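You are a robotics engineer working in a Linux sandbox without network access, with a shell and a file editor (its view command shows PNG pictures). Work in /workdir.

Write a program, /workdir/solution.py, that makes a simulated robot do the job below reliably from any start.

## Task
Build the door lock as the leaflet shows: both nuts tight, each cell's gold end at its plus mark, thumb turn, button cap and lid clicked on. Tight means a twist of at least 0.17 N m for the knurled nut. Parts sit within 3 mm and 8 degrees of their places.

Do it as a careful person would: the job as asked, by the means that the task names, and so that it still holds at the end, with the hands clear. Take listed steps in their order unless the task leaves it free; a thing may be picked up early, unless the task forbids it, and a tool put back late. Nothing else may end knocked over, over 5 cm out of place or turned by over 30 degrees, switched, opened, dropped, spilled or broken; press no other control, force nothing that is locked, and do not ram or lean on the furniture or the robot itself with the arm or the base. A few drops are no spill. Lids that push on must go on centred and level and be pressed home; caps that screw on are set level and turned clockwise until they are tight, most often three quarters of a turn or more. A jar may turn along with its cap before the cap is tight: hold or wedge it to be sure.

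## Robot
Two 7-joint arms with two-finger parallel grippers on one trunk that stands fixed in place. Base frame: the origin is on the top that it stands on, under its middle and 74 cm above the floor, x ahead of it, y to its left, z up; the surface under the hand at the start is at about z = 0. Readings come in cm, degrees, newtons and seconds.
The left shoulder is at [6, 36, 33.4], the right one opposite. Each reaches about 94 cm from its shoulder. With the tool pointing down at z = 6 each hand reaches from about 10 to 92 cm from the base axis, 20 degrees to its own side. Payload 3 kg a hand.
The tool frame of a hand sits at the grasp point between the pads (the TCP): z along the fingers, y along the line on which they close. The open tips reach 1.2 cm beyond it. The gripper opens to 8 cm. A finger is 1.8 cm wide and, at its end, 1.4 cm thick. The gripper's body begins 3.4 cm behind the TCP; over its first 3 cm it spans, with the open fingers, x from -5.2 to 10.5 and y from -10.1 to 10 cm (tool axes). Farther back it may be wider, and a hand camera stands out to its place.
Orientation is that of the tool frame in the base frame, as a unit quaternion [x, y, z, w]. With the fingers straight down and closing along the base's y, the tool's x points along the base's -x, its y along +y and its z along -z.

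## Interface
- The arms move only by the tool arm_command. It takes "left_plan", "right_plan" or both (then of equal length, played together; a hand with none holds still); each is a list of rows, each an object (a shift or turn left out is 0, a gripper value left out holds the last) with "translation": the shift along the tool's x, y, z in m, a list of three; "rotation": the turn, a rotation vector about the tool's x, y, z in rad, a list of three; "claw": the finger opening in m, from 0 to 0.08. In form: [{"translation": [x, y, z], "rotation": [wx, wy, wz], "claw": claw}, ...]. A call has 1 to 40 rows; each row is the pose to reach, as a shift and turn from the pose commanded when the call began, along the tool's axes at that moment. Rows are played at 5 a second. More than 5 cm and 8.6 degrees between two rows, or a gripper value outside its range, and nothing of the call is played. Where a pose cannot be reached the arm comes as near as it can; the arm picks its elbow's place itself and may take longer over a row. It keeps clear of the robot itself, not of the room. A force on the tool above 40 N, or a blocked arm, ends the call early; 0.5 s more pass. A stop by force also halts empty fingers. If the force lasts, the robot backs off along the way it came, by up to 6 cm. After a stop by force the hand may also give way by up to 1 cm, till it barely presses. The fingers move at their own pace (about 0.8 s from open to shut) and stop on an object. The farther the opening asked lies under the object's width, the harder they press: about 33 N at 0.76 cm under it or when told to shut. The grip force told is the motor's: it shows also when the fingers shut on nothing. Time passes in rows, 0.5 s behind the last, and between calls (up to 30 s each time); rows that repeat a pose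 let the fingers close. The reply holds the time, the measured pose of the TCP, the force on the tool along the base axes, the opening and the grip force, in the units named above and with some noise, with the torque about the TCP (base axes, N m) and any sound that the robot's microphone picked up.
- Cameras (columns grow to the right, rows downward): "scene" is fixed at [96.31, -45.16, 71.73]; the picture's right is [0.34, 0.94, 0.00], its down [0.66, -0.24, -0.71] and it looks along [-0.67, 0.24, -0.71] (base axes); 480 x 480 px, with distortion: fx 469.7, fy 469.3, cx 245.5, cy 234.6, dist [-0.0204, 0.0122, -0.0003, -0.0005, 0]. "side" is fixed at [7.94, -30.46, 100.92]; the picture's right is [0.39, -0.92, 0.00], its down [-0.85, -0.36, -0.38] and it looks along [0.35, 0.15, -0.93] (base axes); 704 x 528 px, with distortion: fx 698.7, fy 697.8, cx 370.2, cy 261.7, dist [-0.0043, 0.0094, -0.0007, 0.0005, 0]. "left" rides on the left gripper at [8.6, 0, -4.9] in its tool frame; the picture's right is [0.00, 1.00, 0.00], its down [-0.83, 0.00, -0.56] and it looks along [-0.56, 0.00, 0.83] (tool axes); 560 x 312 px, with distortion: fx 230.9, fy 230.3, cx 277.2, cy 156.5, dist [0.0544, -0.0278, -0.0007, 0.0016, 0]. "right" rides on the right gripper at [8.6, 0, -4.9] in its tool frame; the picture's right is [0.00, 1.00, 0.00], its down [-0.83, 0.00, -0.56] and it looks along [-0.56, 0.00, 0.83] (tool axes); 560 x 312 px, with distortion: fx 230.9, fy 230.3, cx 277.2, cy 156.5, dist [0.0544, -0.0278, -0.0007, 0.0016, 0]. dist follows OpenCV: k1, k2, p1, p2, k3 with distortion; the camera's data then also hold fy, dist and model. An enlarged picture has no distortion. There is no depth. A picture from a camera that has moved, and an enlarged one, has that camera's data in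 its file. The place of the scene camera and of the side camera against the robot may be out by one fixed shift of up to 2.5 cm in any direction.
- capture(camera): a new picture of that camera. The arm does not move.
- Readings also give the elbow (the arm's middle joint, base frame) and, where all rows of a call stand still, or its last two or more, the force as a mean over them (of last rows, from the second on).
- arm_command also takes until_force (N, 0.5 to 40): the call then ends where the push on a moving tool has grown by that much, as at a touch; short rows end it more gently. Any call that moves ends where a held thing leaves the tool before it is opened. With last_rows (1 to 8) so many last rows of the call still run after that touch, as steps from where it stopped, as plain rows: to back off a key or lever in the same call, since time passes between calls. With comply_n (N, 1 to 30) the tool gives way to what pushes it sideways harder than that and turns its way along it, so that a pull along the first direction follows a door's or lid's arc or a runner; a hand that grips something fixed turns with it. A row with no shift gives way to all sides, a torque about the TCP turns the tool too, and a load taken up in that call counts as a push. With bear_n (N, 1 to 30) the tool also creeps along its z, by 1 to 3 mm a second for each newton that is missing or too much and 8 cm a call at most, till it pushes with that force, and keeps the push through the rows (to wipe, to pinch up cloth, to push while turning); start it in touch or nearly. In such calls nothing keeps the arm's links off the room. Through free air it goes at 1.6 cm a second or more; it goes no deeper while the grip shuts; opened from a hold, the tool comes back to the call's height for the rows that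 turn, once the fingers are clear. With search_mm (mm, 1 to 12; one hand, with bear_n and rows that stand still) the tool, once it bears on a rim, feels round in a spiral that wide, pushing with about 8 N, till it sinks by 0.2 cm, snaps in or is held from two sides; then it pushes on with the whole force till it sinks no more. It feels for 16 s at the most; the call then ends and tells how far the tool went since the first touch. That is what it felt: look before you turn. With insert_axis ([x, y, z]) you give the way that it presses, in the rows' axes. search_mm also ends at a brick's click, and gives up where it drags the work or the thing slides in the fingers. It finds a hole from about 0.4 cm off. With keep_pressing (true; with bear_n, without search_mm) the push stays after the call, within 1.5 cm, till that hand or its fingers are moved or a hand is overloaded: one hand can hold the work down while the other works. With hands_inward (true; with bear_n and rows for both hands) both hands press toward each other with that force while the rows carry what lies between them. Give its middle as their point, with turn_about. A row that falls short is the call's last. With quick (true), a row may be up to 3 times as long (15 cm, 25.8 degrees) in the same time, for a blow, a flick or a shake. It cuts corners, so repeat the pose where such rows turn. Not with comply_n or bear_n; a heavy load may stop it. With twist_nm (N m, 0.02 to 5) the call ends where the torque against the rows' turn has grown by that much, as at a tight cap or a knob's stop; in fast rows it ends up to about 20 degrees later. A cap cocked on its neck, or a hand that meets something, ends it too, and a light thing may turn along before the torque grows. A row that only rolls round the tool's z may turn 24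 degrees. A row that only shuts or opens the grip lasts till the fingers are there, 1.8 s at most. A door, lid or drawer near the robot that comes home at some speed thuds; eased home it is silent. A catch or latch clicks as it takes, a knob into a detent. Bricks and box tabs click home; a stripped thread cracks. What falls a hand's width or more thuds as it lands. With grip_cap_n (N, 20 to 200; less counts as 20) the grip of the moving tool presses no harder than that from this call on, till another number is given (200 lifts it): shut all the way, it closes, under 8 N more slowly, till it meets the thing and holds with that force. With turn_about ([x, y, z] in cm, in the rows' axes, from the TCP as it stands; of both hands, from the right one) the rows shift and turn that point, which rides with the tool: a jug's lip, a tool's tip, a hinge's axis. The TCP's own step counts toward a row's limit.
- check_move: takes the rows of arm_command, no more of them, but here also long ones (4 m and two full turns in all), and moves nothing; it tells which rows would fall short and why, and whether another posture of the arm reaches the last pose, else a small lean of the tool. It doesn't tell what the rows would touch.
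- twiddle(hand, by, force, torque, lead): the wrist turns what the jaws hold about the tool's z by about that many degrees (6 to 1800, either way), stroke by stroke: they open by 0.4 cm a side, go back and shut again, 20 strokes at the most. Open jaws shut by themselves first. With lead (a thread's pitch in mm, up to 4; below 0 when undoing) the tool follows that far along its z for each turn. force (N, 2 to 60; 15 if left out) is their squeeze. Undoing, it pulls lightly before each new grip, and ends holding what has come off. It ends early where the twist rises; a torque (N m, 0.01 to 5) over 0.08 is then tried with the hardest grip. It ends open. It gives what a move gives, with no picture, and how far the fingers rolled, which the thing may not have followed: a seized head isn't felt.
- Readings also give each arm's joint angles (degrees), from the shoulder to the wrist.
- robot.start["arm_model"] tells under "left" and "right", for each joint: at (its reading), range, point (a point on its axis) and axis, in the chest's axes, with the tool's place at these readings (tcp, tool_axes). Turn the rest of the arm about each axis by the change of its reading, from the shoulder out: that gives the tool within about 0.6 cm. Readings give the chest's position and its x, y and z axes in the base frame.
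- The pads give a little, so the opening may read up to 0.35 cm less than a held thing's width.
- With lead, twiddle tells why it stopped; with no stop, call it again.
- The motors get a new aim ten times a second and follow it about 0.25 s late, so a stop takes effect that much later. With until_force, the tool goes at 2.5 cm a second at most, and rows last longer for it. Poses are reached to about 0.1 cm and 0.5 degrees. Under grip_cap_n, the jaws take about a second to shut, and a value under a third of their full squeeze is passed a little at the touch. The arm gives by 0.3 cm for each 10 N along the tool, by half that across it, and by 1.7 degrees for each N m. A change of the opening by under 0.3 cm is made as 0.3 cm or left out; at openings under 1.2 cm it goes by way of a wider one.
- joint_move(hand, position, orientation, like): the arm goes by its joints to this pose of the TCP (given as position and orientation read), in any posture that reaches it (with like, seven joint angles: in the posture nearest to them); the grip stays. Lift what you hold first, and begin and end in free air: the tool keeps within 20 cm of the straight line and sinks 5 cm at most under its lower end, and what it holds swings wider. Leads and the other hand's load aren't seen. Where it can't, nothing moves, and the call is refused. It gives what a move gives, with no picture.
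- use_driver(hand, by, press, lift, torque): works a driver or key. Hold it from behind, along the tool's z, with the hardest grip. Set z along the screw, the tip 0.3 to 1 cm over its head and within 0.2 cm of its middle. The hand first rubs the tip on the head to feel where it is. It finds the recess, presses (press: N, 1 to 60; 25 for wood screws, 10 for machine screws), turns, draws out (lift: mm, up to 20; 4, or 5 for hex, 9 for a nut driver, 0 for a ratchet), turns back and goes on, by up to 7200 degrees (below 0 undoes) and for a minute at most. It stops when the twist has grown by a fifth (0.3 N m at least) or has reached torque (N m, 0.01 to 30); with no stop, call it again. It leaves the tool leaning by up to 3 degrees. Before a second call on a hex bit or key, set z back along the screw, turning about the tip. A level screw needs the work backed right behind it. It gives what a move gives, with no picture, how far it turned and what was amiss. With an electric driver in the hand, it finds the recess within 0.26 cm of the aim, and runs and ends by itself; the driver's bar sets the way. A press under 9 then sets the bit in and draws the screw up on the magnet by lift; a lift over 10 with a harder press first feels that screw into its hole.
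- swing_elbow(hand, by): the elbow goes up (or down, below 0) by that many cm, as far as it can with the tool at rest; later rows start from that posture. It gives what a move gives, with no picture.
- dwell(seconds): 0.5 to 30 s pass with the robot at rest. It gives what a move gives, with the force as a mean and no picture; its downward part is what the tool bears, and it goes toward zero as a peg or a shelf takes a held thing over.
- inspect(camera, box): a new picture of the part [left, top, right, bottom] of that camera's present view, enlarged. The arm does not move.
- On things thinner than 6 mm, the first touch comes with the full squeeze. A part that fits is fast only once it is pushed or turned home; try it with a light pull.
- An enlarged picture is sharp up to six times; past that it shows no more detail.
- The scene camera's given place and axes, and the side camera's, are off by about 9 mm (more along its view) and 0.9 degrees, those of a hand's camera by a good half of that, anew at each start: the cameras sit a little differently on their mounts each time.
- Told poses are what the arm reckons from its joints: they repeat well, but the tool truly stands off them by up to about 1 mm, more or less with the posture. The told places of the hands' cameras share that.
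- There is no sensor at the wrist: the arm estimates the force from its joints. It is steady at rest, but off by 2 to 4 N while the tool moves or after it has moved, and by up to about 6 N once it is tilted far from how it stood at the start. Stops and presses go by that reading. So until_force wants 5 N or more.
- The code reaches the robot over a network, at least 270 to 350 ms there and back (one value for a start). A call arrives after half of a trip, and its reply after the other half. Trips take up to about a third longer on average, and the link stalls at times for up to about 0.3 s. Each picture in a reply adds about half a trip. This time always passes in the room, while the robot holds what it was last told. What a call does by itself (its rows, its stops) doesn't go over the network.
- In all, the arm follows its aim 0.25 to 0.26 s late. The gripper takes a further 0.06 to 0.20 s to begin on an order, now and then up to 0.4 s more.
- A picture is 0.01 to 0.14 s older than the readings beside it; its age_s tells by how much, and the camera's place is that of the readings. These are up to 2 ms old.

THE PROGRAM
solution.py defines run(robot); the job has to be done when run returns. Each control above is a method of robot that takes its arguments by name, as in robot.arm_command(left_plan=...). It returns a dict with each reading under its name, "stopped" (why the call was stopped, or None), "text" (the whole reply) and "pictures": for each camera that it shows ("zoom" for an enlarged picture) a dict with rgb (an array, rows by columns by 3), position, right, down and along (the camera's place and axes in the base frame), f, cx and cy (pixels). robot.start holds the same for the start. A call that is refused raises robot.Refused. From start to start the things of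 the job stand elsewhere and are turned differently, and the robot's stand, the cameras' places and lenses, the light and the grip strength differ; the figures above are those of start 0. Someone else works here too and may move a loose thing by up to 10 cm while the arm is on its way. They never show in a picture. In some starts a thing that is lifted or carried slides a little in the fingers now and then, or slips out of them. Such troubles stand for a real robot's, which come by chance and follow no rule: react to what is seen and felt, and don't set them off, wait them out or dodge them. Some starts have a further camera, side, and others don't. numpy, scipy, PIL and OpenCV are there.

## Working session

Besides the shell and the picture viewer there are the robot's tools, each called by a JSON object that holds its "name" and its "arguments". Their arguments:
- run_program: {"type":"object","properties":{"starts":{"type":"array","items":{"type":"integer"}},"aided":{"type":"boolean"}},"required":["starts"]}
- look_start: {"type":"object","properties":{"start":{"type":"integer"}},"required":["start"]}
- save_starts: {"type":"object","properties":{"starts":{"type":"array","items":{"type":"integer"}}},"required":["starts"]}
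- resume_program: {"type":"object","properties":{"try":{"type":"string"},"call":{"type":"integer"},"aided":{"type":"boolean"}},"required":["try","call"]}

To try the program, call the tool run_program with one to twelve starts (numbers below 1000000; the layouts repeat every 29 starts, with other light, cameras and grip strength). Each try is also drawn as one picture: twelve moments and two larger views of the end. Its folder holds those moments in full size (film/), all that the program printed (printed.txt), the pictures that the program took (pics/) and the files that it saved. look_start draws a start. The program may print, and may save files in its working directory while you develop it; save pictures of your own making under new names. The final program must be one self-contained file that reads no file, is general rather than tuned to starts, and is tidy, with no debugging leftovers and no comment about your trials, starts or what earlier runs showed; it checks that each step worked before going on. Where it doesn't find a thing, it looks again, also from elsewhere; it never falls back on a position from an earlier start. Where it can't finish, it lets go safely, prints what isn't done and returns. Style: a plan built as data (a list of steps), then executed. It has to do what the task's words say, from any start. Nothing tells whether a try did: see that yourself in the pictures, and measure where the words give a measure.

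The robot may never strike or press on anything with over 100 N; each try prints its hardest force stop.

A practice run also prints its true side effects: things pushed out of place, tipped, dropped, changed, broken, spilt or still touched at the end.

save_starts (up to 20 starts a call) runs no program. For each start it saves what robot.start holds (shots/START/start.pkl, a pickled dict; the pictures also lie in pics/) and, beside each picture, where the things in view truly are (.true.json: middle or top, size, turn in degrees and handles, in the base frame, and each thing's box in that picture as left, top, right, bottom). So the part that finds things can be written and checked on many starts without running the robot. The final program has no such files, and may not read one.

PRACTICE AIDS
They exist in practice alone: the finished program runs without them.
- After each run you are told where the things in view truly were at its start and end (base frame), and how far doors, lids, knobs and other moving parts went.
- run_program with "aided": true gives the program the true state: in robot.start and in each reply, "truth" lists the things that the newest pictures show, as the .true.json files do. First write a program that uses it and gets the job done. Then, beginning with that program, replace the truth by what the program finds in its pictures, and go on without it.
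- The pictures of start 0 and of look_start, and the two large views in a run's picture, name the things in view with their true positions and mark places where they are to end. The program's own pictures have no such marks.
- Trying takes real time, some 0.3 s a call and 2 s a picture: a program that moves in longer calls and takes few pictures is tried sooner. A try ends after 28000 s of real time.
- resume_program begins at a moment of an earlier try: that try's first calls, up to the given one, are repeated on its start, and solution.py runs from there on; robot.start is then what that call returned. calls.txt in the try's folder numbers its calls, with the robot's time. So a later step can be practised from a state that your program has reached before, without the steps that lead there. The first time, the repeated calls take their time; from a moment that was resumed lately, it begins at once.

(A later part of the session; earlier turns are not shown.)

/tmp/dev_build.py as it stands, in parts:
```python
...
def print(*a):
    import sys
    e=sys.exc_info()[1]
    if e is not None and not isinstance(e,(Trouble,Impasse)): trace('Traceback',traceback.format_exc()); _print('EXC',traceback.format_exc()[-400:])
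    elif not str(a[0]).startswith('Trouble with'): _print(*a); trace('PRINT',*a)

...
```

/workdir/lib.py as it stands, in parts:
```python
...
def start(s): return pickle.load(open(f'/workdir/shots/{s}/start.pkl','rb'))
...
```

```bash
cd /workdir && cat src/g_carry.py
```

```text
# ---------------------------------------------------------------- choosing hand, grip and posture

@dataclass
class Reach:
    """How a hand comes down to a part that stands, or is to stand, at `part`, and how far it can roll there."""
    cost: float
    part: np.ndarray
    above: np.ndarray = None
    opening: float = 0.0
    roll: float = 0.0


@dataclass(eq=False)
class Carry:
    """One way to take a thing up and set it down. `hold` is the tool's pose in the thing's frame.

    A hand that cannot come right over the thing comes down `side` off it, and a closing finger sweeps the thing in.
    With a `push`, the shut fingertips only shove the thing by that much.
    """
    cost: float
    hand: str
    thing: Thing
    hold: np.ndarray
    width: float
    take: Reach
    side: float = 0.0
    put: Reach = None
    push: np.ndarray = None
    direct: bool = False
    fast: bool = False
    rounds: int = 0
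    clicks: int = 0
    turned: float = 0.0


def raised(T, height):
    """The tool drawn back to this height, along its own axis unless that is too flat."""
    back = -T[:3, 2]
    way = np.r_[back[:2] / max(back[2], norm(back[:2])), 1]
    return shift(*way * (height - T[2, 3])) @ T


def lowest(tool, boxes):
    return tool[2, 3] + np.minimum(boxes[:, 0] * tool[2, :3], boxes[:, 1] * tool[2, :3]).sum(1).min()


def hand_gap(tool, boxes, points):
    """The least gap between the hand's boxes and the points or the table."""
    local = apply(inv(tool), points)
    local = local[(np.abs(local) < 13).all(1)]
    out = np.maximum(boxes[:, None, 0] - local, local - boxes[:, None, 1])
    return min((norm(out.clip(0)) + out.max(-1).clip(None, 0)).min(initial=9), 3 * lowest(tool, boxes))


def holding(grip, yaw, lean=0.0, back=0.0):
    """The tool's pose in the frame of a thing on the table: leant, set back, and raised till the tips clear the table."""
    tool = pose(grip.centre, yaw) @ shift(back) @ POINTING_DOWN @ turn(y=lean) @ shift(z=grip.depth - TIP)
    return shift(z=max(0, 0.22 - lowest(tool, hand_boxes(grip.width + 1.8)[3:]))) @ tool


@cache
def holds(kind, grip, lean, back):
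    """The tool's poses for a grip and slant in which the pads still meet the full width, and the hand meets nothing else."""
    def span(tool):
        x, y, z = apply(inv(tool), kind.skin).T
        between_pads = y[(np.abs(x) < 0.8) & (z < TIP - 0.2)]
        return np.ptp(between_pads) if len(between_pads) else 0

    found = []
    for yaw in (yaw for yaw in grip.yaws if yaw < kind.period):
        tools = (shift(z=up) @ holding(grip, yaw, lean, back) for up in np.arange(0, 0.8, 0.1))
        tool = next((tool for tool in tools if hand_gap(tool, hand_boxes(grip.width + 0.7), kind.skin) > 0.1), None)
        if tool is not None and span(tool) > max(span(holding(grip, yaw)) - 0.05, grip.width - 0.4):
            found.append(tool)
    return found


# Ways to come at a thing, the plainest first: lean, set back, and the share of the spare opening that is swept.
SLANTS = ((0, 0, 0), (15, 0, 0), (0, 0.45, 0), (15, 0.45, 0), (25, 0, 0), (25, 0.6, 0), (35, 0, 0), (35, 0.5, 0), (25, 1.2, 0),
          (45, 0, 0), (45, 0.5, 0), (0, 0, 1), (15, 0, 1), (25, 0, 1), (53, 0, 0), (53, 0.5, 0), (35, 0, 1), (45, 0, 1))
TIPPING_SLANTS = ((0, 0, 0), *((lean, back * np.sign(lean), 0) for lean in (-32, -24, -15, 15, 30, 40) for back in (0, -0.4)))


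def either_way(lean, back, sweep):
    return sorted({(way * lean, way * back, side) for way in (1, -1) for side in (sweep, -sweep)})


def best_by_hand(carries, count):
    """So many of the best Carries of each hand, the best first."""
    ranked = sorted(carries, key=lambda carry: carry.cost)
    return [carry for k, carry in enumerate(ranked) if sum(other.hand == carry.hand for other in ranked[:k]) < count]


def tipped(kind, hold, width):
    """The cost of the best pose over the origin in which to let a fallen thing go so that it comes upright, and that pose."""
    options = []
    for lean in range(-32, 65, 4):
        tool = tool_at((0, 0, 0), 0, lean)
        at = tool @ inv(hold)
        bottom = apply(at, kind.points)[:, 2].min()
        height = max(-bottom, 0.3 - lowest(tool, hand_boxes(width + 1)))
        weight = apply(at, kind.middle)[2] + height
        fall = 4 * (bottom + height) + 2 * weight + 4 * max(0, weight - 1.7)
        options.append((tilt_of(at @ kind.rest) / 3 + fall + abs(lean) / 20, shift(*-at[:2, 3], height) @ at))
    return min(options, key=lambda option: option[0])


@cache
def tipping_ways(kind):
    """The grips and slants that let a fallen kind be tipped about as well as can be, and the cost that they keep under."""
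    costs = [(tipped(kind, hold, grip.width)[0], grip, slant)
             for grip, slant in itertools.product(kind.grips, TIPPING_SLANTS) for hold in holds(kind, grip, *slant[:2])]
    limit = max(14, 2 + min((cost for cost, *_ in costs), default=0))
    return list(dict.fromkeys((grip, slant) for cost, grip, slant in costs if cost < limit)), limit


class Planner:
    """Finds Carries. `failed` holds the hands and tool poses that have not worked, each with a cost for trying it again."""

    def __init__(self, room, bench):
        self.room, self.bench = room, bench
        self.failed = []

    def shun(self, carry, cost):
        """Makes later plans differ from one that did not work."""
        self.failed.append((carry.hand, carry.take.part @ carry.hold @ shift(y=carry.side), cost))
        if carry.put:
            self.failed.append((carry.hand, carry.put.part @ carry.hold, 4))

    def reluctance(self, hand, tool):
        return sum(cost for other, T, cost in self.failed
                   if other == hand and norm(untwist(inv(T) @ tool) * [8, 8, 8, 1, 1, 1]) < 25)

    def descent(self, hand, tool, height):
        """The cost of the best way straight down to a tool pose, and the postures at its start and end."""
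        best = np.inf, None, None
        if len(self.room.choices(hand, tool)[0]):
            choices, costs = self.room.choices(hand, raised(tool, height))
            for q, cost in zip(choices[:18:3], costs[:18:3]):
                if cost < best[0] - 1:
                    way = follow(hand, q, tool, 3)
                    best = min(best, (self.room.strain(hand, way).max(), q, way[-1]), key=lambda option: option[0])
        return best

    def free_roll(self, hand, q, tool, boxes, points):
        """How far the hand can roll on from a posture, in steps of ROUND."""
        angles = np.arange(0, 151, ROUND)
        strains = self.room.strain(hand, q + np.outer(angles, np.eye(7)[6]))
        free = [strain < np.inf and hand_gap(tool @ turn(z=a), boxes, points) > 0.1 for a, strain in zip(angles, strains)]
        return ROUND * ((free + [False]).index(False) - 1)

    def reach(self, hand, thing, at, hold, width, spares, sink=0.0, side=0.0):
        """The best Reach to a thing at a pose, among the turns in which the thing looks the same.

        A thing that is to `sink` on a thread needs room for the hand to roll, down to that depth.
        """
        points = self.bench.skin(at[:3, 3], 12 + abs(side), [thing])
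        swept, hold = apply(hold @ shift(y=side) @ inv(hold), thing.kind.skin), hold @ shift(y=side)
        best = Reach(np.inf, at)
        for yaw in np.arange(0, 360, thing.kind.period if tilt_of(at) < 3 else 360):
            part = at @ pose(yaw=yaw)
            if side and cdist(apply(part, swept[::3]), points).min(initial=1) < 0.3:
                continue
            gaps = [hand_gap(part @ hold, hand_boxes(width + spare, width), points) for spare in spares]
            spare, gap = next(((s, g) for s, g in zip(spares, gaps) if g > 0.4), (spares[-1], gaps[-1]))
            crowding = 0.6 / gap + (spare < spares[0]) if gap > 0.03 else np.inf
            crowding += self.reluctance(hand, part @ hold)
            if crowding + 2 < best.cost:
                (cost, above, down), roll = self.descent(hand, part @ hold, thing.kind.lift + 2 * abs((part @ hold)[2, 0])), 0
                if sink and cost + crowding < best.cost:
                    roll = self.free_roll(hand, down, shift(z=-sink) @ part @ hold, hand_boxes(width + spare), points)
                    cost += 500 / roll - 3 if roll > 40 else np.inf
                if cost + crowding < best.cost:
                    best = Reach(cost + crowding, part, above, width + spare, roll)
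        return best

    def takes(self, thing, at, grips, slants, hands=HANDS):
        """Every way to take a thing up from a pose, as Carry with no place to go."""
        found = []
        for grip, (lean, back, sweep), hand in itertools.product(grips, slants, hands):
            side = sweep * (3.5 - grip.width / 2)
            for hold in holds(thing.kind, grip, lean, back):
                take = self.reach(hand, thing, at, hold, grip.width, (8 - grip.width,) if side else (1.8, 1.2, 0.7), side=side)
                if take.cost < np.inf:
                    extra = abs(lean) / 8 + 2 * abs(back) + abs(side) + 2 * (grip is not thing.kind.grips[0])
                    found.append(Carry(take.cost + extra, hand, thing, hold, grip.width, take, side))
        return sorted(found, key=lambda carry: carry.cost)

    def deliver(self, takes, goal, sink=0.0):
        """The best of these ways to take a thing that also sets it down at the goal."""
        best = None
        for take in takes:
            if best is None or take.cost + 2 < best.cost:
                put = self.reach(take.hand, take.thing, goal, take.hold, take.width, (0.9, 0.5), sink)
                if take.cost + put.cost < (np.inf if best is None else best.cost):
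                    best = replace(take, cost=take.cost + put.cost, put=put)
        return best

    def fitting(self, step, seat):
        """The hands, grips and slants with which a part can be brought to its seat; the hand leans only where it must."""
        thing = Thing(step.kind, seat)
        for leans in [(0,)] if step.finish else [(0,), (15, -15)]:
            ways = [(hand, grip, (lean, 0, 0)) for hand in HANDS for grip in thing.kind.grips for lean in leans if grip.fits
                    and any(self.reach(hand, thing, seat, hold, grip.width, (0.5,), step.sink).cost < np.inf
                            for hold in holds(thing.kind, grip, lean, 0))]
            if ways:
                return ways
        return []

    def direct(self, step, thing, at, seat, ways):
        """A Carry from a pose straight to the seat."""
        takes = [take for hand, grip, slant in ways for take in self.takes(thing, at, [grip], [slant], [hand])]
        carry = self.deliver(sorted(takes, key=lambda carry: carry.cost), seat, step.sink)
        return carry and replace(carry, direct=True)

    def shut_in(self, step, earlier):
        """The loose parts for a step that no hand could take with ease once the earlier steps are done."""
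        base = self.bench.first(BASE)
        grown = Planner(self.room, Bench([base, *(Thing(done.kind, base.at @ done.seat) for done in earlier)]))
        return [thing for thing in self.bench.loose(step.kind) if not thing.fallen
                and not any(grown.takes(thing, thing.at, thing.kind.grips, either_way(*slant)) for slant in SLANTS[:4])]

    def free_spots(self, thing, margin=2):
        """Clear places on the table near the base, the best for both hands first."""
        base = self.bench.first(BASE).at
        spots = apply(base, list(itertools.product(range(-42, 43, 3), range(-15, 19, 3), [0])))
        others = self.bench.skin(base[:3, 3], 70, [thing])
        clear = np.minimum(cdist(spots[:, :2], others[::3, :2]).min(1), spots[:, 0] - 18) - thing.kind.radius
        awkward = sum(np.abs(norm((spots - s)[:, :2]) - 50) for s in SHOULDER.values()) / 6 - np.minimum(clear, 6)
        chosen = []
        for k in np.argsort(awkward):
            if clear[k] > margin and all(norm(spots[k] - spot) > 7 for spot in chosen):
                chosen.append(spots[k])
        return chosen

    def relay(self, thing, onward):
        """A Carry to a free place from which the thing can be taken further; `onward` gives a Carry from a pose, if any."""
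        found, turned = [], yaw_of(self.bench.first(BASE).at)
        for slant in SLANTS:
            found += self.takes(thing, thing.at, thing.kind.grips, either_way(*slant))
            takes, best = best_by_hand(found, 4), None
            if takes and takes[0].cost > 11 + slant[0] / 5 and slant != SLANTS[-1]:
                continue
            for count, spot in enumerate(self.free_spots(thing)[:12] if takes else []):
                for there in (pose(spot, turned + yaw) for yaw in np.arange(0, thing.kind.period, 45)):
                    first = self.deliver(takes, there)
                    if first and (best is None or first.cost + 6 < best.cost):
                        second = onward(there)
                        if second and (best is None or first.cost + second.take.cost < best.cost):
                            best = replace(first, cost=first.cost + second.take.cost)
                if best and best.cost < 16 + 3 * count:
                    break
            if best:
                return best
            found = [take for take in found if take not in takes]
        return None

    def tipping(self, thing, at):
        """The ways to take a fallen thing from a pose so that it can be tipped well, each with its pose for letting go."""
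        ways, limit = tipping_ways(thing.kind)
        options = [(take, *tipped(thing.kind, take.hold, take.width))
                   for grip, slant in ways for take in self.takes(thing, at, [grip], [slant])]
        return [(take, over) for take, cost, over in sorted(options, key=lambda option: option[0].cost / 3 + option[1])
                if cost < limit]

    def righting(self, thing):
        """A Carry to a free place that turns a fallen thing as far toward upright as the table lets the hand lean."""
        spots = self.free_spots(thing, 5)[:8] or self.free_spots(thing)[:8]
        for take, over in self.tipping(thing, thing.at)[:12]:
            carries = list(filter(None, (self.deliver([take], pose(spot, yaw) @ over)
                                         for spot in spots for yaw in range(0, 360, 45))))
            if carries:
                return min(carries, key=lambda carry: carry.cost)
        return None

    def clearing(self, thing):
        """A Carry that takes a thing from an awkward place to a free one, by any grip that holds it."""
        takes = []
        for slant in SLANTS:
            takes += self.takes(thing, thing.at, thing.kind.grips, either_way(*slant))
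            if any(take.cost < 13 + slant[0] / 5 for take in takes) or slant == SLANTS[-1]:
                carry = next(filter(None, map(self.aside, best_by_hand(takes, 2))), None)
                if carry:
                    return carry
        return None

    def aside(self, carry):
        """The same Carry, to a free place on the table."""
        thing = carry.thing
        places = (pose(spot, yaw) for margin in (2, 0.5) for spot in self.free_spots(thing, margin)
                  for yaw in np.arange(0, thing.kind.period, 90))
        return next(filter(None, (self.deliver([carry], place) for place in places)), None)

    def pushes(self, thing, way):
        """The pushes (cost, tool's pose, shift) with which the shut fingertips can move a thing at this angle to the base's x."""
        skin, boxes = apply(thing.at, thing.kind.skin), hand_boxes(0)
        solids = [*self.bench.solids(thing.xy, thing.kind.radius + 3, [thing]), *self.room.tall]
        points = self.bench.skin(thing.xy, thing.kind.radius + 14, [thing])
        ahead = pose((*thing.middle[:2], 0), yaw_of(self.bench.first(BASE).at) + way)
        forward, (x, y, z) = ahead[:3, 0], apply(inv(ahead), skin).T
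        jam = sum(np.mean(depth_in(skin + distance * forward + [0, 0, 0.1], solids) > 0.1) for distance in (0.5, 1, 2))
        high = np.vstack([points, *(solid.skin(1) for solid in self.room.tall)])
        hemmed = np.max(high[:, 2] / 2 - norm((high - thing.middle - 3 * forward)[:, :2]), initial=-3)
        for across, lean, side, depth in itertools.product(range(0, 360, 90), (0, -27, 40), 0.8 * np.arange(-2, 3), (0.9, 0.45)):
            behind = x[(z > z.max() - depth) & (np.abs(y - side) < 1.2)].min(initial=9) - (1.6 if across % 180 else 1.1)
            tool = ahead @ tool_at((behind, side, max(z.max() - depth, 0.25 + abs(lean) / 65)), across, lean) @ shift(z=-TIP)
            if behind < 0 and hand_gap(tool, boxes, skin) > 0:
                touches = (k for k in np.arange(0, 3.1, 0.5) if hand_gap(shift(*k * forward) @ tool, boxes, points) < 0.05)
                length = next(touches, 3.5) - 0.5
                if length > 0.8:
                    yield 60 * jam + 3 * (hemmed + 3 - length + abs(side) - depth) + abs(lean) / 8, tool, length * forward

    def nudging(self, thing):
        """A push with the shut fingertips that moves a thing which is hard to take toward free room."""
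        best = None
        for cost, tool, push in sorted((option for way in range(0, 360, 30) for option in self.pushes(thing, way)),
                                       key=lambda option: option[0]):
            for hand in HANDS if best is None or cost + 3 < best.cost else ():
                strain, above, _ = self.descent(hand, tool, thing.kind.lift)
                take = Reach(strain + self.reluctance(hand, tool), thing.at, above)
                if cost + take.cost < (np.inf if best is None else best.cost):
                    best = Carry(cost + take.cost, hand, thing, inv(thing.at) @ tool, 0.0, take, push=push)
        return best

    def carries(self, step, things, early):
        """The Carries, or None, that bring one of these things nearer to being fitted, the most direct first.

        A thing is not brought to its seat if it is too `early`.
        """
        seat = self.bench.first(BASE).at @ step.seat @ shift(z=step.stop)
        ways = self.fitting(step, seat)
        direct = (self.direct(step, thing, thing.at, seat, ways) for thing in things if not (early or thing.fallen))
        yield min(filter(None, direct), key=lambda carry: carry.cost, default=None)
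        for thing in sorted(things, key=lambda thing: thing.fallen):
            if not thing.fallen:
                yield self.relay(thing, lambda there: self.direct(step, thing, there, seat, ways))
            elif not thing.perched:
                yield self.righting(thing)
                yield self.relay(thing, lambda there: next((take for take, _ in self.tipping(thing, there)), None))
            if thing.fallen:
                yield self.clearing(thing)

    def best(self, step, things, early=False):
        """The most direct Carry that has a fair chance, daring more where there is none; else a nudge or the least bad."""
        found = []
        for self.room.daring in (0.0, 0.8, 1.6) if things else ():
            for carry in filter(None, self.carries(step, things, early)):
                if carry.take.cost < 25:
                    return carry
                found.append(carry)
        found += filter(None, (self.nudging(thing) for thing in things if not early))
        return min(found, key=lambda carry: carry.take.cost + 20 * (carry.push is not None), default=None)
```

```bash
cd /workdir && cat > solution.py <<'EOF'
def run(robot):
    print(robot.start['text'][:1500])
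EOF
sed -n 340,420p runs/060_start152/calls.txt | tr '\n' ';' | cut -c1-2500
```

```text
340 727.0 s arm_command;341 727.3 s inspect;342 729.4 s arm_command;343 731.2 s arm_command;344 733.9 s arm_command;345 735.7 s joint_move;346 737.5 s joint_move;347 741.1 s arm_command;348 741.4 s inspect;349 742.1 s capture;350 743.6 s arm_command;351 746.1 s arm_command;352 747.1 s arm_command;353 748.6 s arm_command;354 750.0 s arm_command;355 751.7 s arm_command;356 753.1 s arm_command;357 758.8 s arm_command;358 760.1 s arm_command;359 762.1 s arm_command;360 767.8 s arm_command;361 769.1 s arm_command;362 771.6 s arm_command;363 772.0 s inspect;364 775.6 s joint_move;365 777.6 s joint_move;366 780.8 s joint_move;367 783.4 s joint_move;368 785.9 s joint_move;369 789.3 s joint_move;370 791.3 s arm_command;371 791.6 s capture;372 792.2 s inspect;373 796.9 s arm_command;374 797.3 s inspect;375 799.5 s arm_command;376 801.9 s arm_command;377 804.6 s arm_command;378 806.8 s joint_move;379 809.0 s joint_move;380 809.4 s inspect;381 814.5 s arm_command;382 817.1 s arm_command;383 818.4 s arm_command;384 821.0 s arm_command;385 824.5 s joint_move;386 827.3 s joint_move;387 830.4 s joint_move;388 833.3 s joint_move;389 835.4 s joint_move;390 837.0 s arm_command;391 837.4 s capture;392 838.1 s inspect;393 842.8 s arm_command;394 843.1 s inspect;395 845.1 s arm_command;396 847.0 s arm_command;397 850.4 s arm_command;398 854.3 s joint_move;399 858.3 s joint_move;400 861.7 s arm_command;401 862.0 s inspect;402 862.7 s capture;403 864.2 s arm_command;404 866.9 s arm_command;405 868.0 s arm_command;406 869.4 s arm_command;407 870.9 s arm_command;408 872.3 s arm_command;409 873.8 s arm_command;410 879.3 s arm_command;411 880.5 s arm_command;412 882.5 s arm_command;413 888.1 s arm_command;414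 889.5 s arm_command;415 891.9 s arm_command;416 892.3 s inspect;417 897.4 s joint_move;418 901.1 s joint_move;419 902.5 s arm_command;420 902.8 s capture;
```

{"name": "resume_program", "arguments": {"try": "060_start152", "call": 560, "aided": true}}

```text
start 152: the program ran to its end; ended at 1238 s after 0 calls; force stops 0; side effects: none; picture: runs/064_start152/film.png
truly, at the start (base frame, cm): dead bolt middle [38.8, -33.8, 0.7], turned -28.0 degrees; round buzzer middle [52.3, -20.9, 0.7], turned -135.0 degrees; worm motor middle [18.2, 17.3, 0.9], turned -96.0 degrees; large gear middle [22.4, -26.3, 0.8], turned -3.0 degrees; small gear middle [16.6, -19.5, 0.8], turned -60.0 degrees; circuit board middle [18.8, 7.9, 0.8], turned 44.0 degrees; lock cover middle [71.1, -28.1, 2.3], turned -157.0 degrees; teal cell middle [27.6, 12.7, 0.7], turned -16.0 degrees; teal cell middle [22.0, 2.8, 0.7], turned 167.0 degrees; teal cell middle [35.7, 1.1, 1.2], turned -39.0 degrees; teal cell middle [38.9, 7.7, 0.7], turned -153.0 degrees; knurled nut middle [47.3, -30.5, 0.7], turned -26.0 degrees; knurled nut middle [52.6, -33.0, 0.7], turned -25.0 degrees; thumb turn middle [48.7, -23.6, 1.1], turned 66.0 degrees; red button cap middle [47.1, -14.9, 0.6], turned 132.0 degrees; battery lid middle [44.3, -8.4, 1.6], turned 50.0 degrees
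truly, at the end (base frame, cm): dead bolt middle [32.7, -36.4, 0.7], turned -35.0 degrees; round buzzer middle [39.2, -18.2, 2.3], turned 121.0 degrees; worm motor middle [18.2, 17.3, 0.9], turned -96.0 degrees; large gear middle [22.4, -26.3, 0.8], turned -3.0 degrees; small gear middle [16.6, -19.5, 0.8], turned -60.0 degrees; circuit board middle [18.8, 7.9, 0.8], turned 44.0 degrees; lock cover middle [71.1, -28.1, 2.3], turned -157.0 degrees; teal cell middle [28.7, -13.9, 2.4], turned 139.0 degrees; teal cell middle [26.3, -11.4, 2.3], turned 135.0 degrees; teal cell middle [24.9, -10.1, 2.3], turned -44.0 degrees; teal cell middle [27.5, -12.7, 2.3], turned -45.0 degrees; knurled nut middle [47.3, -30.5, 0.7], turned -26.0 degrees; knurled nut middle [52.6, -33.0, 0.7], turned -25.0 degrees; thumb turn middle [48.7, -23.6, 1.1], turned 66.0 degrees; red button cap middle [47.1, -14.9, 0.6], turned 132.0 degrees; battery lid middle [44.3, -8.4, 1.6], turned 50.0 degrees
2.82 times; it has an f, cx and cy of its own
```

```bash
cd /workdir; cat runs/064_start152/printed.txt; grep -rn "stops so far" runs/*/printed.txt | head -5 | cut -c1-300; sed -n 561,1068p runs/060_start152/calls.txt | awk '{d=$2-p; p=$2; printf "%s:%s%.1f ", $1, substr($4,1,1), d}' | fold -w 200
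```

```text
2.82 times; it has an f, cx and cy of its own
runs/004_start6/printed.txt:21:stops so far: 1, the hardest at 43 N
runs/004_start6/printed.txt:23:{'stopped': <class 'str'>, 'text': <class 'str'>, 't': <class 'float'>, 'left_position': <class 'list'>, 'left_orientation': <class 'list'>, 'left_force': <class 'list'>, 'left_ft_torque': <class 'list'>, 'left_gripper_width': <class 'float'>, 'left_grip_force': <class
runs/004_start6/printed.txt:57:stops so far: 1, the hardest at 43 N
runs/004_start6/printed.txt:58:{'stopped': <class 'NoneType'>, 'text': <class 'str'>, 't': <class 'float'>, 'left_position': <class 'list'>, 'left_orientation': <class 'list'>, 'left_force': <class 'list'>, 'left_ft_torque': <class 'list'>, 'left_gripper_width': <class 'float'>, 'left_grip_force': <
runs/009_start16/printed.txt:14:53: searched [0.06 -0.07 0.18] [2.30 -2.40 -0.10] the left tool went since the first touch: [-0.01, -0.06, 0.0] | stops so far: 1, the hardest at 40 N | stopped in row 3 (left hand): the force on the tool passed its limit at 40 N (the readings are from after the stop)
561:i1231.4 562:i0.6 563:i0.7 564:i0.6 565:j5.1 566:a1.1 567:c0.3 568:i0.5 569:j2.7 570:j1.8 571:a1.6 572:c0.4 573:i0.5 574:a6.3 575:i0.4 576:i2.5 577:a2.2 578:a2.0 579:a2.7 580:j2.1 581:j1.9 582:i0.3
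 583:a5.3 584:a2.4 585:a1.3 586:a2.6 587:j2.8 588:j2.5 589:j2.5 590:j1.9 591:j2.0 592:a1.2 593:c0.4 594:i0.6 595:a6.8 596:i0.3 597:i2.9 598:a2.3 599:a1.8 600:a2.7 601:j1.5 602:j1.5 603:a3.2 604:i0.4 6
05:c0.7 606:a1.5 607:a3.1 608:a1.0 609:a1.2 610:a2.5 611:i0.3 612:j2.3 613:j1.9 614:j2.6 615:j3.3 616:j2.4 617:j2.4 618:a2.0 619:c0.3 620:i0.6 621:a4.6 622:i0.4 623:a2.2 624:a1.7 625:a2.6 626:j2.1 627
:j1.7 628:j1.8 629:j1.9 630:j1.7 631:a3.6 632:i0.4 633:c0.6 634:a1.5 635:a2.1 636:a3.9 637:a1.8 638:a3.9 639:a1.5 640:a1.0 641:a1.3 642:a2.5 643:i0.3 644:j3.7 645:j1.8 646:j1.9 647:j2.4 648:j2.4 649:j
2.7 650:j2.0 651:j1.7 652:a2.0 653:c0.3 654:i0.6 655:a4.5 656:i0.4 657:a2.2 658:a1.8 659:a2.5 660:j1.7 661:a1.8 662:i0.4 663:c0.7 664:a1.4 665:a8.9 666:a1.1 667:a1.2 668:a2.5 669:i0.4 670:j2.9 671:a1.
3 672:c0.3 673:i0.5 674:a4.4 675:i0.4 676:a2.2 677:a1.9 678:a2.4 679:j4.2 680:a2.8 681:i0.3 682:c0.7 683:a1.5 684:a4.7 685:a1.0 686:a1.2 687:a2.5 688:i0.3 689:j3.2 690:j2.0 691:j2.7 692:j2.3 693:j2.8 
694:j2.7 695:a2.2 696:c0.4 697:i0.5 698:a5.0 699:i0.4 700:i0.8 701:a2.3 702:a2.0 703:a2.6 704:j2.2 705:j2.0 706:j1.7 707:j1.7 708:j1.5 709:a3.8 710:i0.4 711:c0.7 712:a3.5 713:a1.6 714:a8.9 715:a1.0 71
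6:a1.3 717:a2.4 718:i0.3 719:j5.4 720:j1.6 721:j2.4 722:j2.2 723:j3.4 724:j2.6 725:a1.4 726:c0.3 727:i0.6 728:a4.4 729:i0.4 730:a2.2 731:a2.2 732:a2.6 733:j3.3 734:j3.4 735:a2.2 736:i0.3 737:c0.7 738:
a1.7 739:a2.8 740:a1.1 741:a3.3 742:a1.6 743:a1.0 744:a1.7 745:a1.0 746:a1.4 747:a3.8 748:a1.9 749:a1.7 750:a1.0 751:a1.4 752:a3.3 753:a1.6 754:a1.7 755:a1.0 756:a1.5 757:a3.3 758:a1.9 759:a1.6 760:a1
.1 761:a1.4 762:a4.5 763:a1.3 764:a1.6 765:a1.0 766:a1.5 767:a3.4 768:a1.7 769:a1.7 770:a1.0 771:a1.4 772:a3.3 773:a2.1 774:a1.7 775:a1.1 776:a1.3 777:a3.2 778:a1.7 779:a1.7 780:a1.0 781:a1.4 782:a3.3
 783:a1.7 784:a1.7 785:a1.1 786:a1.2 787:a3.8 788:a1.7 789:a1.6 790:a1.0 791:a1.3 792:a3.6 793:a1.7 794:a1.6 795:a1.1 796:a1.2 797:a3.3 798:a1.6 799:a1.6 800:a1.1 801:a1.3 802:a3.2 803:a1.6 804:a1.6 8
05:a1.1 806:a1.5 807:a3.6 808:a1.7 809:a1.7 810:a1.0 811:a1.4 812:a3.3 813:a1.6 814:a1.7 815:a1.1 816:a1.4 817:a4.1 818:a1.6 819:a1.6 820:a1.1 821:a1.2 822:a3.2 823:a1.7 824:a1.7 825:a1.0 826:a1.4 827
:a3.8 828:a1.7 829:a1.6 830:a1.0 831:a1.3 832:a4.0 833:a1.7 834:a1.6 835:a1.0 836:a1.5 837:a3.6 838:a1.7 839:a1.7 840:a1.1 841:a1.3 842:a3.6 843:a1.7 844:a1.7 845:a1.1 846:a1.4 847:a3.7 848:a1.6 849:a
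1.6 850:a1.1 851:a1.5 852:a3.6 853:a1.7 854:a1.6 855:a1.1 856:a1.4 857:a3.3 858:a1.7 859:a1.6 860:a1.1 861:a1.2 862:a1.4 863:a1.2 864:a1.1 865:a1.0 866:a1.4 867:a1.4 868:a1.5 869:a2.2 870:i0.3 871:j5.
8 872:j2.1 873:j3.1 874:j3.0 875:j2.4 876:a1.2 877:c0.4 878:i0.5 879:a4.5 880:i0.3 881:a2.3 882:a2.0 883:a3.2 884:j4.5 885:a2.2 886:i0.4 887:c0.6 888:a1.5 889:a2.5 890:a1.1 891:a6.7 892:a1.6 893:a1.1 
894:a2.2 895:a1.0 896:a1.5 897:a4.8 898:a1.7 899:a2.2 900:a1.1 901:a1.2 902:a5.1 903:a1.6 904:a2.3 905:a1.0 906:a1.4 907:a4.8 908:a1.7 909:a2.3 910:a1.0 911:a1.5 912:a4.6 913:a1.7 914:a2.3 915:a1.1 91
6:a1.4 917:a4.7 918:a1.6 919:a2.3 920:a1.0 921:a1.4 922:a4.7 923:a1.6 924:a2.3 925:a1.0 926:a1.3 927:a4.7 928:a1.7 929:a2.2 930:a1.0 931:a1.3 932:a4.6 933:a1.7 934:a2.2 935:a1.1 936:a1.4 937:a4.7 938:
a1.6 939:a2.3 940:a1.0 941:a1.2 942:a4.7 943:a1.7 944:a2.2 945:a1.0 946:a1.3 947:a4.8 948:a1.7 949:a2.2 950:a1.1 951:a1.4 952:a7.0 953:a1.7 954:a2.2 955:a1.1 956:a1.4 957:a5.8 958:a1.7 959:a2.2 960:a1
.0 961:a1.3 962:a3.4 963:a1.2 964:a1.7 965:a1.0 966:a1.5 967:a1.3 968:a1.4 969:a2.3 970:i0.3 971:j3.6 972:j2.3 973:j2.3 974:j2.5 975:j2.5 976:a1.2 977:c0.3 978:i0.6 979:a4.5 980:i0.3 981:a2.2 982:a1.5
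 983:a2.4 984:j4.6 985:a2.2 986:i0.3 987:c0.7 988:a1.4 989:a3.2 990:a1.0 991:a1.3 992:a1.6 993:a1.5 994:a1.0 995:a5.5 996:a1.2 997:a2.1 998:i0.3 999:j5.7 1000:a1.5 1001:c0.3 1002:i0.6 1003:a4.9 1004:i
0.3 1005:a2.3 1006:a1.8 1007:a2.7 1008:j3.8 1009:j3.8 1010:i0.4 1011:a5.1 1012:a2.4 1013:a1.2 1014:a2.7 1015:j3.2 1016:a1.2 1017:c0.3 1018:i0.5 1019:a4.9 1020:i0.3 1021:a2.3 1022:a2.3 1023:a2.6 1024:j
1.8 1025:a2.0 1026:i0.4 1027:c0.6 1028:a1.5 1029:a2.7 1030:a1.1 1031:a3.7 1032:a1.2 1033:a1.7 1034:a1.4 1035:a1.1 1036:a5.5 1037:a1.2 1038:a1.9 1039:i0.4 1040:j3.7 1041:a1.5 1042:c0.3 1043:i0.6 1044:a
4.6 1045:i0.4 1046:a2.2 1047:a1.9 1048:a2.6 1049:j3.5 1050:a2.7 1051:i0.3 1052:c0.7 1053:a2.0 1054:a1.7 1055:a7.6 1056:a1.1 1057:a1.2 1058:a1.7 1059:a1.2 1060:a1.1 1061:a5.6 1062:a1.4 1063:a2.2 1064:i
0.3 1065:j2.4 1066:i0.4 1067:j2.2 1068:j1.9 
```

```bash
cd /workdir && cat src/j_work.py
```

```text
# ---------------------------------------------------------------- handling the parts
# How far a pose may be off its guess, along and about the axes.

LYING = (0.4, 0.4, 0.04, 0.05, 0.05, 5)
STANDING = (0.2, 0.2, 0.15, 0.05, 0.05, 0.3)
SLIDING = (0.2, 0.2, 0.004, 0.05, 0.05, 0.3)
HELD_LEVEL = (0.5, 0.1, 0.5, 0.1, 0.1, 2)
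HELD_TILTED = (0.5, 0.1, 0.5, 2, 12, 3)
SEATED = (0.3, 0.3, 0.3, 3, 3, 4)
SPIRAL = np.array([(r * np.cos(84 * r), r * np.sin(84 * r), -0.18) for r in 0.34 * np.sqrt(np.linspace(0, 1, 75))])
SOFT_GRIP_N = 24
NUT_TORQUE_NM = (0.21, 0.3)
NUT_LEAD = 0.1 / 360


class Builder(Station):
    """Carries out the steps.

    `carry` is what a hand holds now, with the hold as last seen, and `tried` the newest plan. `seated` holds for each
    step the Carry that has brought its part into the seat. `upset` tells that fitted parts may have been disturbed.
    """

    def __init__(self, robot):
        super().__init__(robot)
        self.planner = Planner(self.room, self.bench)
        self.carry = self.tried = None
        self.seated, self.upset = {}, False

    def in_seat(self, step):
        return step in self.seated and self.seated[step].thing in self.bench.things

    def undone(self, steps):
        return [step for step in steps if not (self.in_seat(step) and self.seated[step].fast)]

    def attempt(self, step, work):
        """Clears the hands and looks for what has gone, then tries some work on a step and tells what that tells."""
        self.mind_the_time()
        self.tried, self.room.daring = None, 0.0
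        try:
            self.clear_hands()
            while self.bench.gaps:
                self.seek(self.bench.gaps.pop())
            return work()
        except SETBACKS as trouble:
            print(f'Trouble with the {step.kind.name}: {trouble}.')
            self.upset = True
            if self.tried:
                self.planner.shun(self.tried, 15 if isinstance(trouble, Snag) and not self.carry else 4)
                if self.tried.thing.strayed and not (self.carry or self.tried.thing.fitted):
                    self.doubt(self.tried.thing)
        return False

    def make_way(self, steps):
        """Moves the parts that the growing lock would shut in to a better place, while it is still low."""
        def fetch(step, earlier):
            carry = self.plan(step, self.planner.shut_in(step, earlier), early=True)
            if carry:
                self.take(carry)
                self.set_down(sure=True)
            return not carry

        for k, step in enumerate(steps):
            any(self.attempt(step, partial(fetch, step, steps[:k])) for _ in range(5))

    def build(self, steps):
        """Works on the first step that is not done, till there is none."""
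        tries = Counter()
        while left := self.undone(steps):
            tries[left[0]] += 1
            if tries[left[0]] > 60:
                raise Impasse(f'the {left[0].kind.name} could not be fitted')
            if self.attempt(left[0], partial(self.advance, left[0])):
                self.planner.failed.clear()
                self.doubted.clear()

    def advance(self, step):
        """Brings a step's part, or one that has fallen on the work, a move further; tells whether the step is done."""
        self.adopt(step)
        perched = [thing for thing in self.bench.things if thing.perched]
        if self.upset and not perched:
            return self.audit()
        if self.in_seat(step):
            self.go(self.arms[self.seated[step].hand], self.seated[step].put.above)
            return self.finish(step)
        for _ in range(2):
            if not (perched or self.bench.loose(step.kind)):
                self.seek(self.base.xy)
            things = [thing for thing in self.bench.things if thing.perched] or self.bench.loose(step.kind)
            carry = self.plan(step, things)
            if carry:
                break
            for thing in things:
                self.bench.forget(thing)
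                self.seek(self.bench.gaps.pop())
        else:
            raise Impasse(f'no hand can take the {step.kind.name}' if things else f'the {step.kind.name} is not to be found')
        self.upset |= carry.thing.perched
        if carry.push is not None:
            return self.nudge(carry)
        self.take(carry)
        if carry.direct:
            self.seated[step] = self.fit_in(step)
            return self.finish(step)
        if carry.thing.fallen:
            self.planner.shun(carry, 2)
        return self.set_down(sure=not carry.thing.fallen)

    def adopt(self, step):
        """Counts a nut that is found upright on its stud as seated, since it cannot be lifted off the thread."""
        seat = self.base.at @ step.seat
        for thing in self.bench.loose(step.kind) if step.sink else ():
            off = inv(seat) @ thing.at @ thing.kind.rest
            if norm(off[:2, 3]) < 0.4 and off[2, 3] < step.entry and tilt_of(off) < 10:
                self.bench.things.remove(thing)
                nut, start = Thing(step.kind, seat, fitted=True), seat @ shift(z=step.stop)
                carry = self.planner.direct(step, nut, start, start, self.planner.fitting(step, start))
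                self.bench.things.append(nut)
                trace('adopted', untwist(off), carry and carry.hand)
                if not carry:
                    raise Impasse('no hand can turn the nut')
                self.seated[step] = replace(carry, turned=max(step.sink - off[2, 3], 0) / NUT_LEAD)

    def plan(self, step, things, early=False):
        self.tried = self.planner.best(step, things, early)
        carry = self.tried; carry and trace('==', carry.thing.kind.name, 'direct' if carry.direct else 'nudging' if carry.push is not None else 'clearing' if carry.thing.perched else 'righting' if tilt_of(carry.put.part) > 3 else 'relay', carry.hand, carry.cost, carry.width, np.degrees(np.arccos(-carry.hold[2, 2])), self.link.readings['t'], 'daring', self.room.daring, 'early' * early)
        return self.tried

    def audit(self):
        """Looks whether the parts that only rest in their seats are still there; one that is not is to be fitted anew."""
        def lies_open(thing):
            return not blocked(thing.middle + [0, 0, 999], thing.middle[None], self.bench.solids(thing.xy, 0, [thing, self.base]))[0]

        things = [self.seated[step].thing for step in self.seated if self.in_seat(step) and step.finish in ('', 'press')]
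        misses, pictures = {thing: 0 for thing in things if lies_open(thing)}, []
        while misses and len(pictures) < 3:
            arm = self.go_look(np.mean([thing.middle for thing in misses], axis=0), (25, 30), earlier=pictures)
            arm.grip(8)
            pictures.append(arm.picture())
            for thing in [thing for thing in misses if self.shows(arm, pictures[-1], thing) > 0.6]:
                misses[thing] += 1
                if self.is_seated(arm, thing, self.base, inv(self.base.at) @ thing.at):
                    del misses[thing]
        trace('audit', len(things), len(pictures), [(t.kind.name, n) for t, n in misses.items()])
        self.upset = False
        for thing in filter(misses.get, misses):
            self.bench.things.remove(thing)
            known = list(self.bench.things)
            self.seek(thing.xy)
            if all(norm(found.middle - thing.middle) < 0.35 for found in self.bench.things if found not in known):
                self.bench.things = [*known, thing]

    # -- taking and putting

    def come_over(self, carry):
        """Brings the hand close over a thing and makes sure how it lies; gives the tool's pose for taking it."""
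        arm, thing, kind = self.arms[carry.hand], carry.thing, carry.thing.kind

        def confirm():
            if thing in self.bench.things and not thing.perched and not self.examine(arm, thing):
                self.bench.forget(thing)
            if thing not in self.bench.things or thing.kind is not kind or norm(apply(thing.at - carry.take.part, kind.points)).max() > 2:
                raise Trouble('it does not lie as it did')

        self.go(arm, carry.take.above)
        arm.grip(carry.take.opening)
        thing.at = carry.take.part
        self.notice(arm)
        confirm()
        hold = carry.hold @ shift(y=carry.side)
        tool = thing.at @ hold
        self.approach(arm, raised(tool, max(thing.points[:, 2].max() + TIP + 1, tool[2, 3] + 2.5)))
        if thing.strayed:
            confirm()
        view = self.view(arm, arm.close_up(thing.surround(0.3)), thing)
        at, edges = fit([view], thing.kind.solids, thing.at, LYING)
        trace('near', untwist(inv(thing.at) @ at), edges, truly(self.link, kind.part, at @ kind.rest))
        if edges < 0.35:
            self.phantoms.append(thing.middle)
            self.bench.forget(thing)
            raise Trouble('it is not under the hand')
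        thing.at = at
        if hand_gap(at @ hold, hand_boxes(carry.take.opening), self.bench.skin(thing.xy, 12 + kind.radius, [thing])) < -0.1:
            raise Snag('there is no room for the fingers')
        return at @ hold

    def take(self, carry):
        arm, thing = self.arms[carry.hand], carry.thing
        self.approach(arm, self.come_over(carry))
        width = arm.grip(0, SOFT_GRIP_N)
        self.carry = replace(carry, width=width)
        arm.load = max(EMPTY_HAND, norm(apply(inv(carry.hold), thing.kind.points)).max() + 1)
        trace('grip', untwist(inv(thing.at @ carry.hold) @ arm.at), width, carry.width, arm.reading('grip_force'))
        if not -0.2 - (0.4 if thing.perched else 0.14) * carry.width < width - carry.width < 0.3 + thing.perched:
            self.let_go(arm, carry.take.opening, thing.at)
            if thing.perched:
                self.bench.forget(thing)
            raise Trouble('the fingers did not get it right')
        self.rise(arm, thing.kind.lift)

    def nudge(self, carry):
        """Shoves a thing gently with the shut fingertips; it then has to be found again."""
        arm, thing = self.arms[carry.hand], carry.thing
        self.planner.shun(carry, 10)
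        arm.grip(0)
        self.go(arm, carry.take.above)
        tool = thing.at @ carry.hold
        self.approach(arm, shift(z=2) @ tool)
        arm.line(tool, 0.25, until_force=8)
        stopped = arm.line(shift(*carry.push) @ arm.aim, 0.25, until_force=10)
        trace('nudged', carry.push, (arm.at - tool)[:3, 3], stopped)
        self.bench.forget(thing)
        arm.line(shift(*-0.3 * carry.push / norm(carry.push)) @ arm.aim)

    def approach(self, arm, goal):
        if arm.line(goal, 0.5, until_force=12):
            raise Snag('the hand met something')

    def look_in_hand(self, arm):
        """Sets the hold right by a picture, since a part may lie off the middle, or slide or tip in the fingers."""
        carry, thing = self.carry, self.carry.thing
        if abs(arm.width - carry.width) > 0.2 + 0.1 * carry.width:
            raise Trouble('it has slipped')
        thing.at = arm.at @ inv(carry.hold)
        view = self.view(arm, arm.close_up(thing.surround(0.5)), thing)
        tool, solids = view[0].tool, placed(thing.kind.solids, inv(carry.hold))

        def best_fit(spread, tips=(0,)):
            starts = (tool @ turn(y=tip) @ shift(z=slid) for tip in tips for slid in (0, 0.45))
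            return max((fit([view], solids, tool, spread, 0.5, start) for start in starts), key=lambda found: found[1])

        level, tilted = best_fit(HELD_LEVEL), best_fit(HELD_TILTED)
        if max(level[1], tilted[1]) < 0.7:
            tilted = best_fit(HELD_TILTED, (0, -15, 15, -30, 30))
        seen, edges = tilted if tilted[1] > level[1] + 0.08 else level
        trace('in hand', untwist(inv(tool) @ level[0]), level[1], untwist(inv(tool) @ tilted[0]), tilted[1], arm.width)
        if edges > 0.4:
            carry.hold = carry.hold @ inv(seen) @ tool
        if edges <= 0.4 or tilt_of(inv(seen) @ tool) > 15:
            raise Trouble('it lies askew in the fingers')

    def let_go(self, arm, opening, at):
        self.carry.thing.at, self.carry, arm.load = at, None, 0.0
        arm.release(opening)

    def set_down(self, sure):
        """Puts the held thing on the table. Unless it is sure to stay as it is put, it has to be found again."""
        arm, thing, put = self.arms[self.carry.hand], self.carry.thing, self.carry.put
        self.go(arm, put.above)
        with suppress(Trouble):
            self.look_in_hand(arm)
        goal = put.part @ self.carry.hold
        if not arm.line(shift(z=1.5) @ goal, 0.5, until_force=10):
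            arm.line(shift(z=-0.1) @ goal, 0.2, until_force=8)
        trace('set down', (arm.at - goal)[:3, 3], arm.reading('force'))
        self.let_go(arm, put.opening, put.part)
        if not sure or (arm.at - goal)[2, 3] > 0.6:
            self.bench.forget(thing)
        self.rise(arm)

    def clear_hands(self):
        """Puts aside what a hand still holds, or notes that it has gone."""
        if self.carry:
            arm, thing = self.arms[self.carry.hand], self.carry.thing
            if arm.grip(0, SOFT_GRIP_N) < 0.3:
                trace('DROPPED', thing.kind.name, arm.at[:3, 3], [(T[:3, 3].round(1).tolist(), t) for T, t in true_now(self.link, thing.kind.part)])
                self.let_go(arm, 3, pose((*arm.at[:2, 3], 0)))
                self.bench.forget(thing)
            else:
                self.rise(arm, thing.kind.lift)
                self.carry = self.planner.aside(self.carry) or replace(self.carry, put=self.carry.take)
                self.set_down(sure=False)

    def withdraw(self):
        """Sets down what a hand still holds and takes both hands away from the work."""
        for move in 2 * [self.clear_hands, *(partial(self.park, arm) for arm in self.arms.values())]:
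            with suppress(*SETBACKS):
                move()

    # -- fitting

    def host(self, step):
        """What the step's part is set on, and that thing's pose in the base's frame."""
        return (self.bench.first(COVER), COVER_SEAT) if step.kind is CAP else (self.base, np.eye(4))

    def sight(self, arm, picture, host):
        """The pose at which a picture shows a host; the cover counts as a piece of the base once it is on."""
        covers = [thing for thing in self.bench.things if thing.kind is COVER and thing.fitted and thing is not host]
        view, solids = self.view(arm, picture, host, *covers), host.kind.solids + placed(COVER.solids, COVER_SEAT) * len(covers)
        for spread in (STANDING, SLIDING):
            seen, edges = fit([view], solids, host.at, spread)
            trace('host', untwist(inv(host.at) @ seen), edges)
            if edges > 0.35 and abs((seen - host.at)[2, 3]) < 0.22:
                return seen
        return host.at

    def fit_in(self, step):
        """Brings the held part into its seat, lets it go and gives the Carry that did so."""
        carry, arm = self.carry, self.arms[self.carry.hand]
        host, home = self.host(step)
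        self.go(arm, carry.put.above)
        carry.clicks = self.link.clicks
        for _ in range(2):
            place = self.line_up(arm, step, host, inv(self.base.at @ home) @ carry.put.part)
            if self.lower(arm, step, place) or self.is_caught(arm, step):
                break
        else:
            raise Trouble('it does not go into its seat')
        if step.sink:
            place[:2, 3] = (arm.at @ inv(carry.hold))[:2, 3]
            self.stroke(arm, place, carry)
        if step.spins:
            arm.line(shift(z=-2.4) @ arm.aim, 0.1, until_force=29)
            trace('pushed', (arm.at - place @ carry.hold)[:3, 3], arm.reading('force'), self.link.clicks - carry.clicks, truly(self.link, step.kind, place))
        self.let_go(arm, carry.put.opening, shift(z=-step.stop) @ place)
        carry.thing.fitted = True
        return carry

    def is_caught(self, arm, step):
        """Lifts a part that has not gone down into its seat; tells whether a thread holds it there all the same."""
        start = arm.aim
        if step.sink and arm.line(shift(z=0.8) @ start, 0.12, until_force=12):
            trace('caught', (arm.at - start)[:3, 3], arm.reading('force'))
            arm.line(start)
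            return True
        arm.line(shift(z=step.entry + 2.3) @ start)
        return False

    def line_up(self, arm, step, host, seat):
        """Holds the part near its seat, sees both in one view and brings it over the seat; tells where to let it go."""
        over = shift(z=step.entry - step.stop)
        asides = np.arange(2 * step.kind.radius - 7.6, 0, -1.5)
        hover = shift(z=2.3 if len(asides) else 1.3) @ over
        tool = hover @ host.at @ seat @ self.carry.hold
        aside = next((x for x in asides if arm.can_reach(tool @ shift(-x))), 0)
        arm.line(tool @ shift(-aside))
        self.look_in_hand(arm)
        place = self.sight(arm, arm.picture(), host) @ seat
        place = pose(place[:3, 3], yaw_of(place))
        if aside:
            arm.line(hover @ place @ self.carry.hold)
        self.approach(arm, shift(z=0.4) @ over @ place @ self.carry.hold)
        trace('over seat', untwist(inv(arm.aim) @ arm.at), arm.reading('force'))
        return place

    def lower(self, arm, step, place):
        """Lowers the part by feel; where it catches, slides it round in a spiral. Tells whether it got down."""
        goal, level, pieces = place @ self.carry.hold, np.inf, []
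        off = np.zeros(3)
        while True:
            stopped = arm.line(shift(*off[:2], -0.1) @ goal, 0.12, until_force=8)
            off = (arm.at - goal)[:3, 3]
            trace('down', stopped, off, arm.reading('force'), truly(self.link, step.kind, place))
            if arm.width < 0.3:
                raise Trouble('it has slipped')
            if off[2] < step.slack:
                arm.line(shift(*off) @ goal)
                return True
            if off[2] < level - 0.1:
                level, pieces = off[2], np.array_split(off * [level < np.inf, level < np.inf, 1] + SPIRAL, 5)
            if not pieces:
                return False
            stopped = arm.path([shift(*point) @ goal for point in pieces.pop(0)], until_force=14)
            off = (arm.at - goal)[:3, 3]
            trace('slid', stopped, off, arm.reading('force'))

    def finish(self, step):
        """Makes a seated part fast, draws the hand back and looks at the result."""
        carry = self.seated[step]
        arm, fast = self.arms[carry.hand], True
        if step.finish == 'screw':
            fast = self.screw(arm, step, carry)
        elif step.finish:
            fast = all(self.press(arm, carry.thing, spot, carry.clicks + (step.finish == 'click')) for spot in step.spots)
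        self.rise(arm)
        host, home = self.host(step)
        seat = inv(self.base.at @ home) @ shift(z=-step.stop) @ carry.put.part
        carry.thing.at = host.at @ seat
        arms = itertools.chain([arm], (self.go_look(carry.thing.at[:3, 3], (distance,)) for distance in (22, 30)))
        carry.rounds += 1
        if not fast and carry.rounds > 1 or not any(self.is_seated(looking, carry.thing, host, seat) for looking in arms):
            self.bench.forget(carry.thing)
            raise Trouble('it is not in its seat')
        if not fast:
            raise Trouble('it is not fast')
        carry.fast = True
        return True

    def press(self, arm, thing, spot, clicks):
        """Presses a part with the shut fingertips; tells whether it went down and the clicks have been heard."""
        top = tool_at(apply(thing.at, [0, spot, thing.kind.height + TIP]), yaw_of(arm.aim @ POINTING_DOWN))
        over = shift(z=1.2) @ top
        if arm.width > 0.3:
            arm.line(raised(arm.aim, over[2, 3]))
            arm.grip(0)
        arm.line(over, 1)
        for across, force in ((0, 29), (0.4, 31), (-0.4, 31), (0, 35)):
            arm.line(top @ shift(across, 0, 1.5), 0.1, until_force=force)
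            down = (arm.at - top)[2, 3] < 0.32 and self.link.clicks >= clicks
            trace('pressed', (arm.at - top)[:3, 3], arm.reading('force'), self.link.clicks - clicks, truly(self.link, thing.kind, thing.at))
            arm.line(over)
            if down:
                return True
        return False

    def stroke(self, arm, nut, carry):
        """Turns the gripped nut clockwise about its axis; tells by how much, and whether it stalled."""
        start, roll = arm.aim, carry.put.roll
        stalled = arm.path([nut @ pose((0, 0, -angle * NUT_LEAD), -angle) @ inv(nut) @ start
                            for angle in np.linspace(0, roll, 2 + int(roll / 8))[1:]],
                           twist_nm=float(np.clip(0.009 * arm.reading('grip_force'), *NUT_TORQUE_NM)))
        turned = untwist(inv(start) @ arm.at)[5]
        carry.turned += turned
        trace('stroke', turned, stalled, (arm.at - nut)[:3, 3], arm.reading('force'), arm.reading('ft_torque'), arm.width, truly(self.link, NUT, nut))
        return turned, stalled

    def screw(self, arm, step, carry):
        """Turns the nut down stroke by stroke; tells whether it stands the twist, with fresh grips as well."""
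        nut, stalls, limit = carry.thing.at, 0, carry.turned + 1.5 * step.sink / NUT_LEAD
        arm.grip(carry.put.opening)
        while carry.turned < limit:
            height = max(step.sink - carry.turned * NUT_LEAD, 0)
            start = shift(z=height) @ nut @ holding(NUT.grips[0], 0)
            arm.roll(untwist(inv(arm.aim) @ start)[5])
            arm.line(start)
            held = arm.grip(0) > NUT.grips[0].width - 0.7
            turned, stalled = self.stroke(arm, nut, carry) if held else (0, False)
            stalls = stalled * (1 + stalls * (turned < 30))
            arm.grip(carry.put.opening)
            if not held or stalls >= (2 if height < 0.07 else 5):
                trace('screwed', carry.turned, stalls, self.link.readings['t'])
                return held
        return False

    def is_seated(self, arm, thing, host, seat):
        """Whether a close look shows a part in its seat on the host, and the right way round."""
        picture = arm.close_up(thing.surround(4))
        seen = self.sight(arm, picture, host)
        at, edges = fit([self.view(arm, picture, thing)], thing.kind.solids, seen @ seat, SEATED)
        off = untwist(inv(seen @ seat) @ at)
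        colours, reversed_colours = (likeness(picture, thing.kind, at @ way) for way in EITHER_WAY)
        trace('seated', off, edges, colours, reversed_colours, truly(self.link, thing.kind, host.at @ seat))
        return edges > 0.45 and colours > max(0.35, reversed_colours - 0.15) and np.all(np.abs(off) < (0.5, 0.5, 0.6, 7, 7, 8))


def run(robot):
    builder = B[0] = Builder(robot)
    steps = leaflet_steps((1, 1, 1, 1))
    try:
        steps = leaflet_steps(builder.survey())
        builder.make_way(steps)
        builder.build(steps)
    except (Impasse, *SETBACKS) as trouble:
        print(f'Stopped: {trouble}.')
    finally:
        builder.withdraw()
    left = builder.undone(steps)
    print('Not done: ' + ', '.join(step.kind.name for step in left) if left else 'The lock is built.')
```

```bash
cd /workdir && cat > solution.py <<'EOF'
def run(robot):
    print(robot.start['text'][:1800])
    print(robot.dwell(seconds=0.5)['text'][:1800])
EOF
```

```text
(no output)
```

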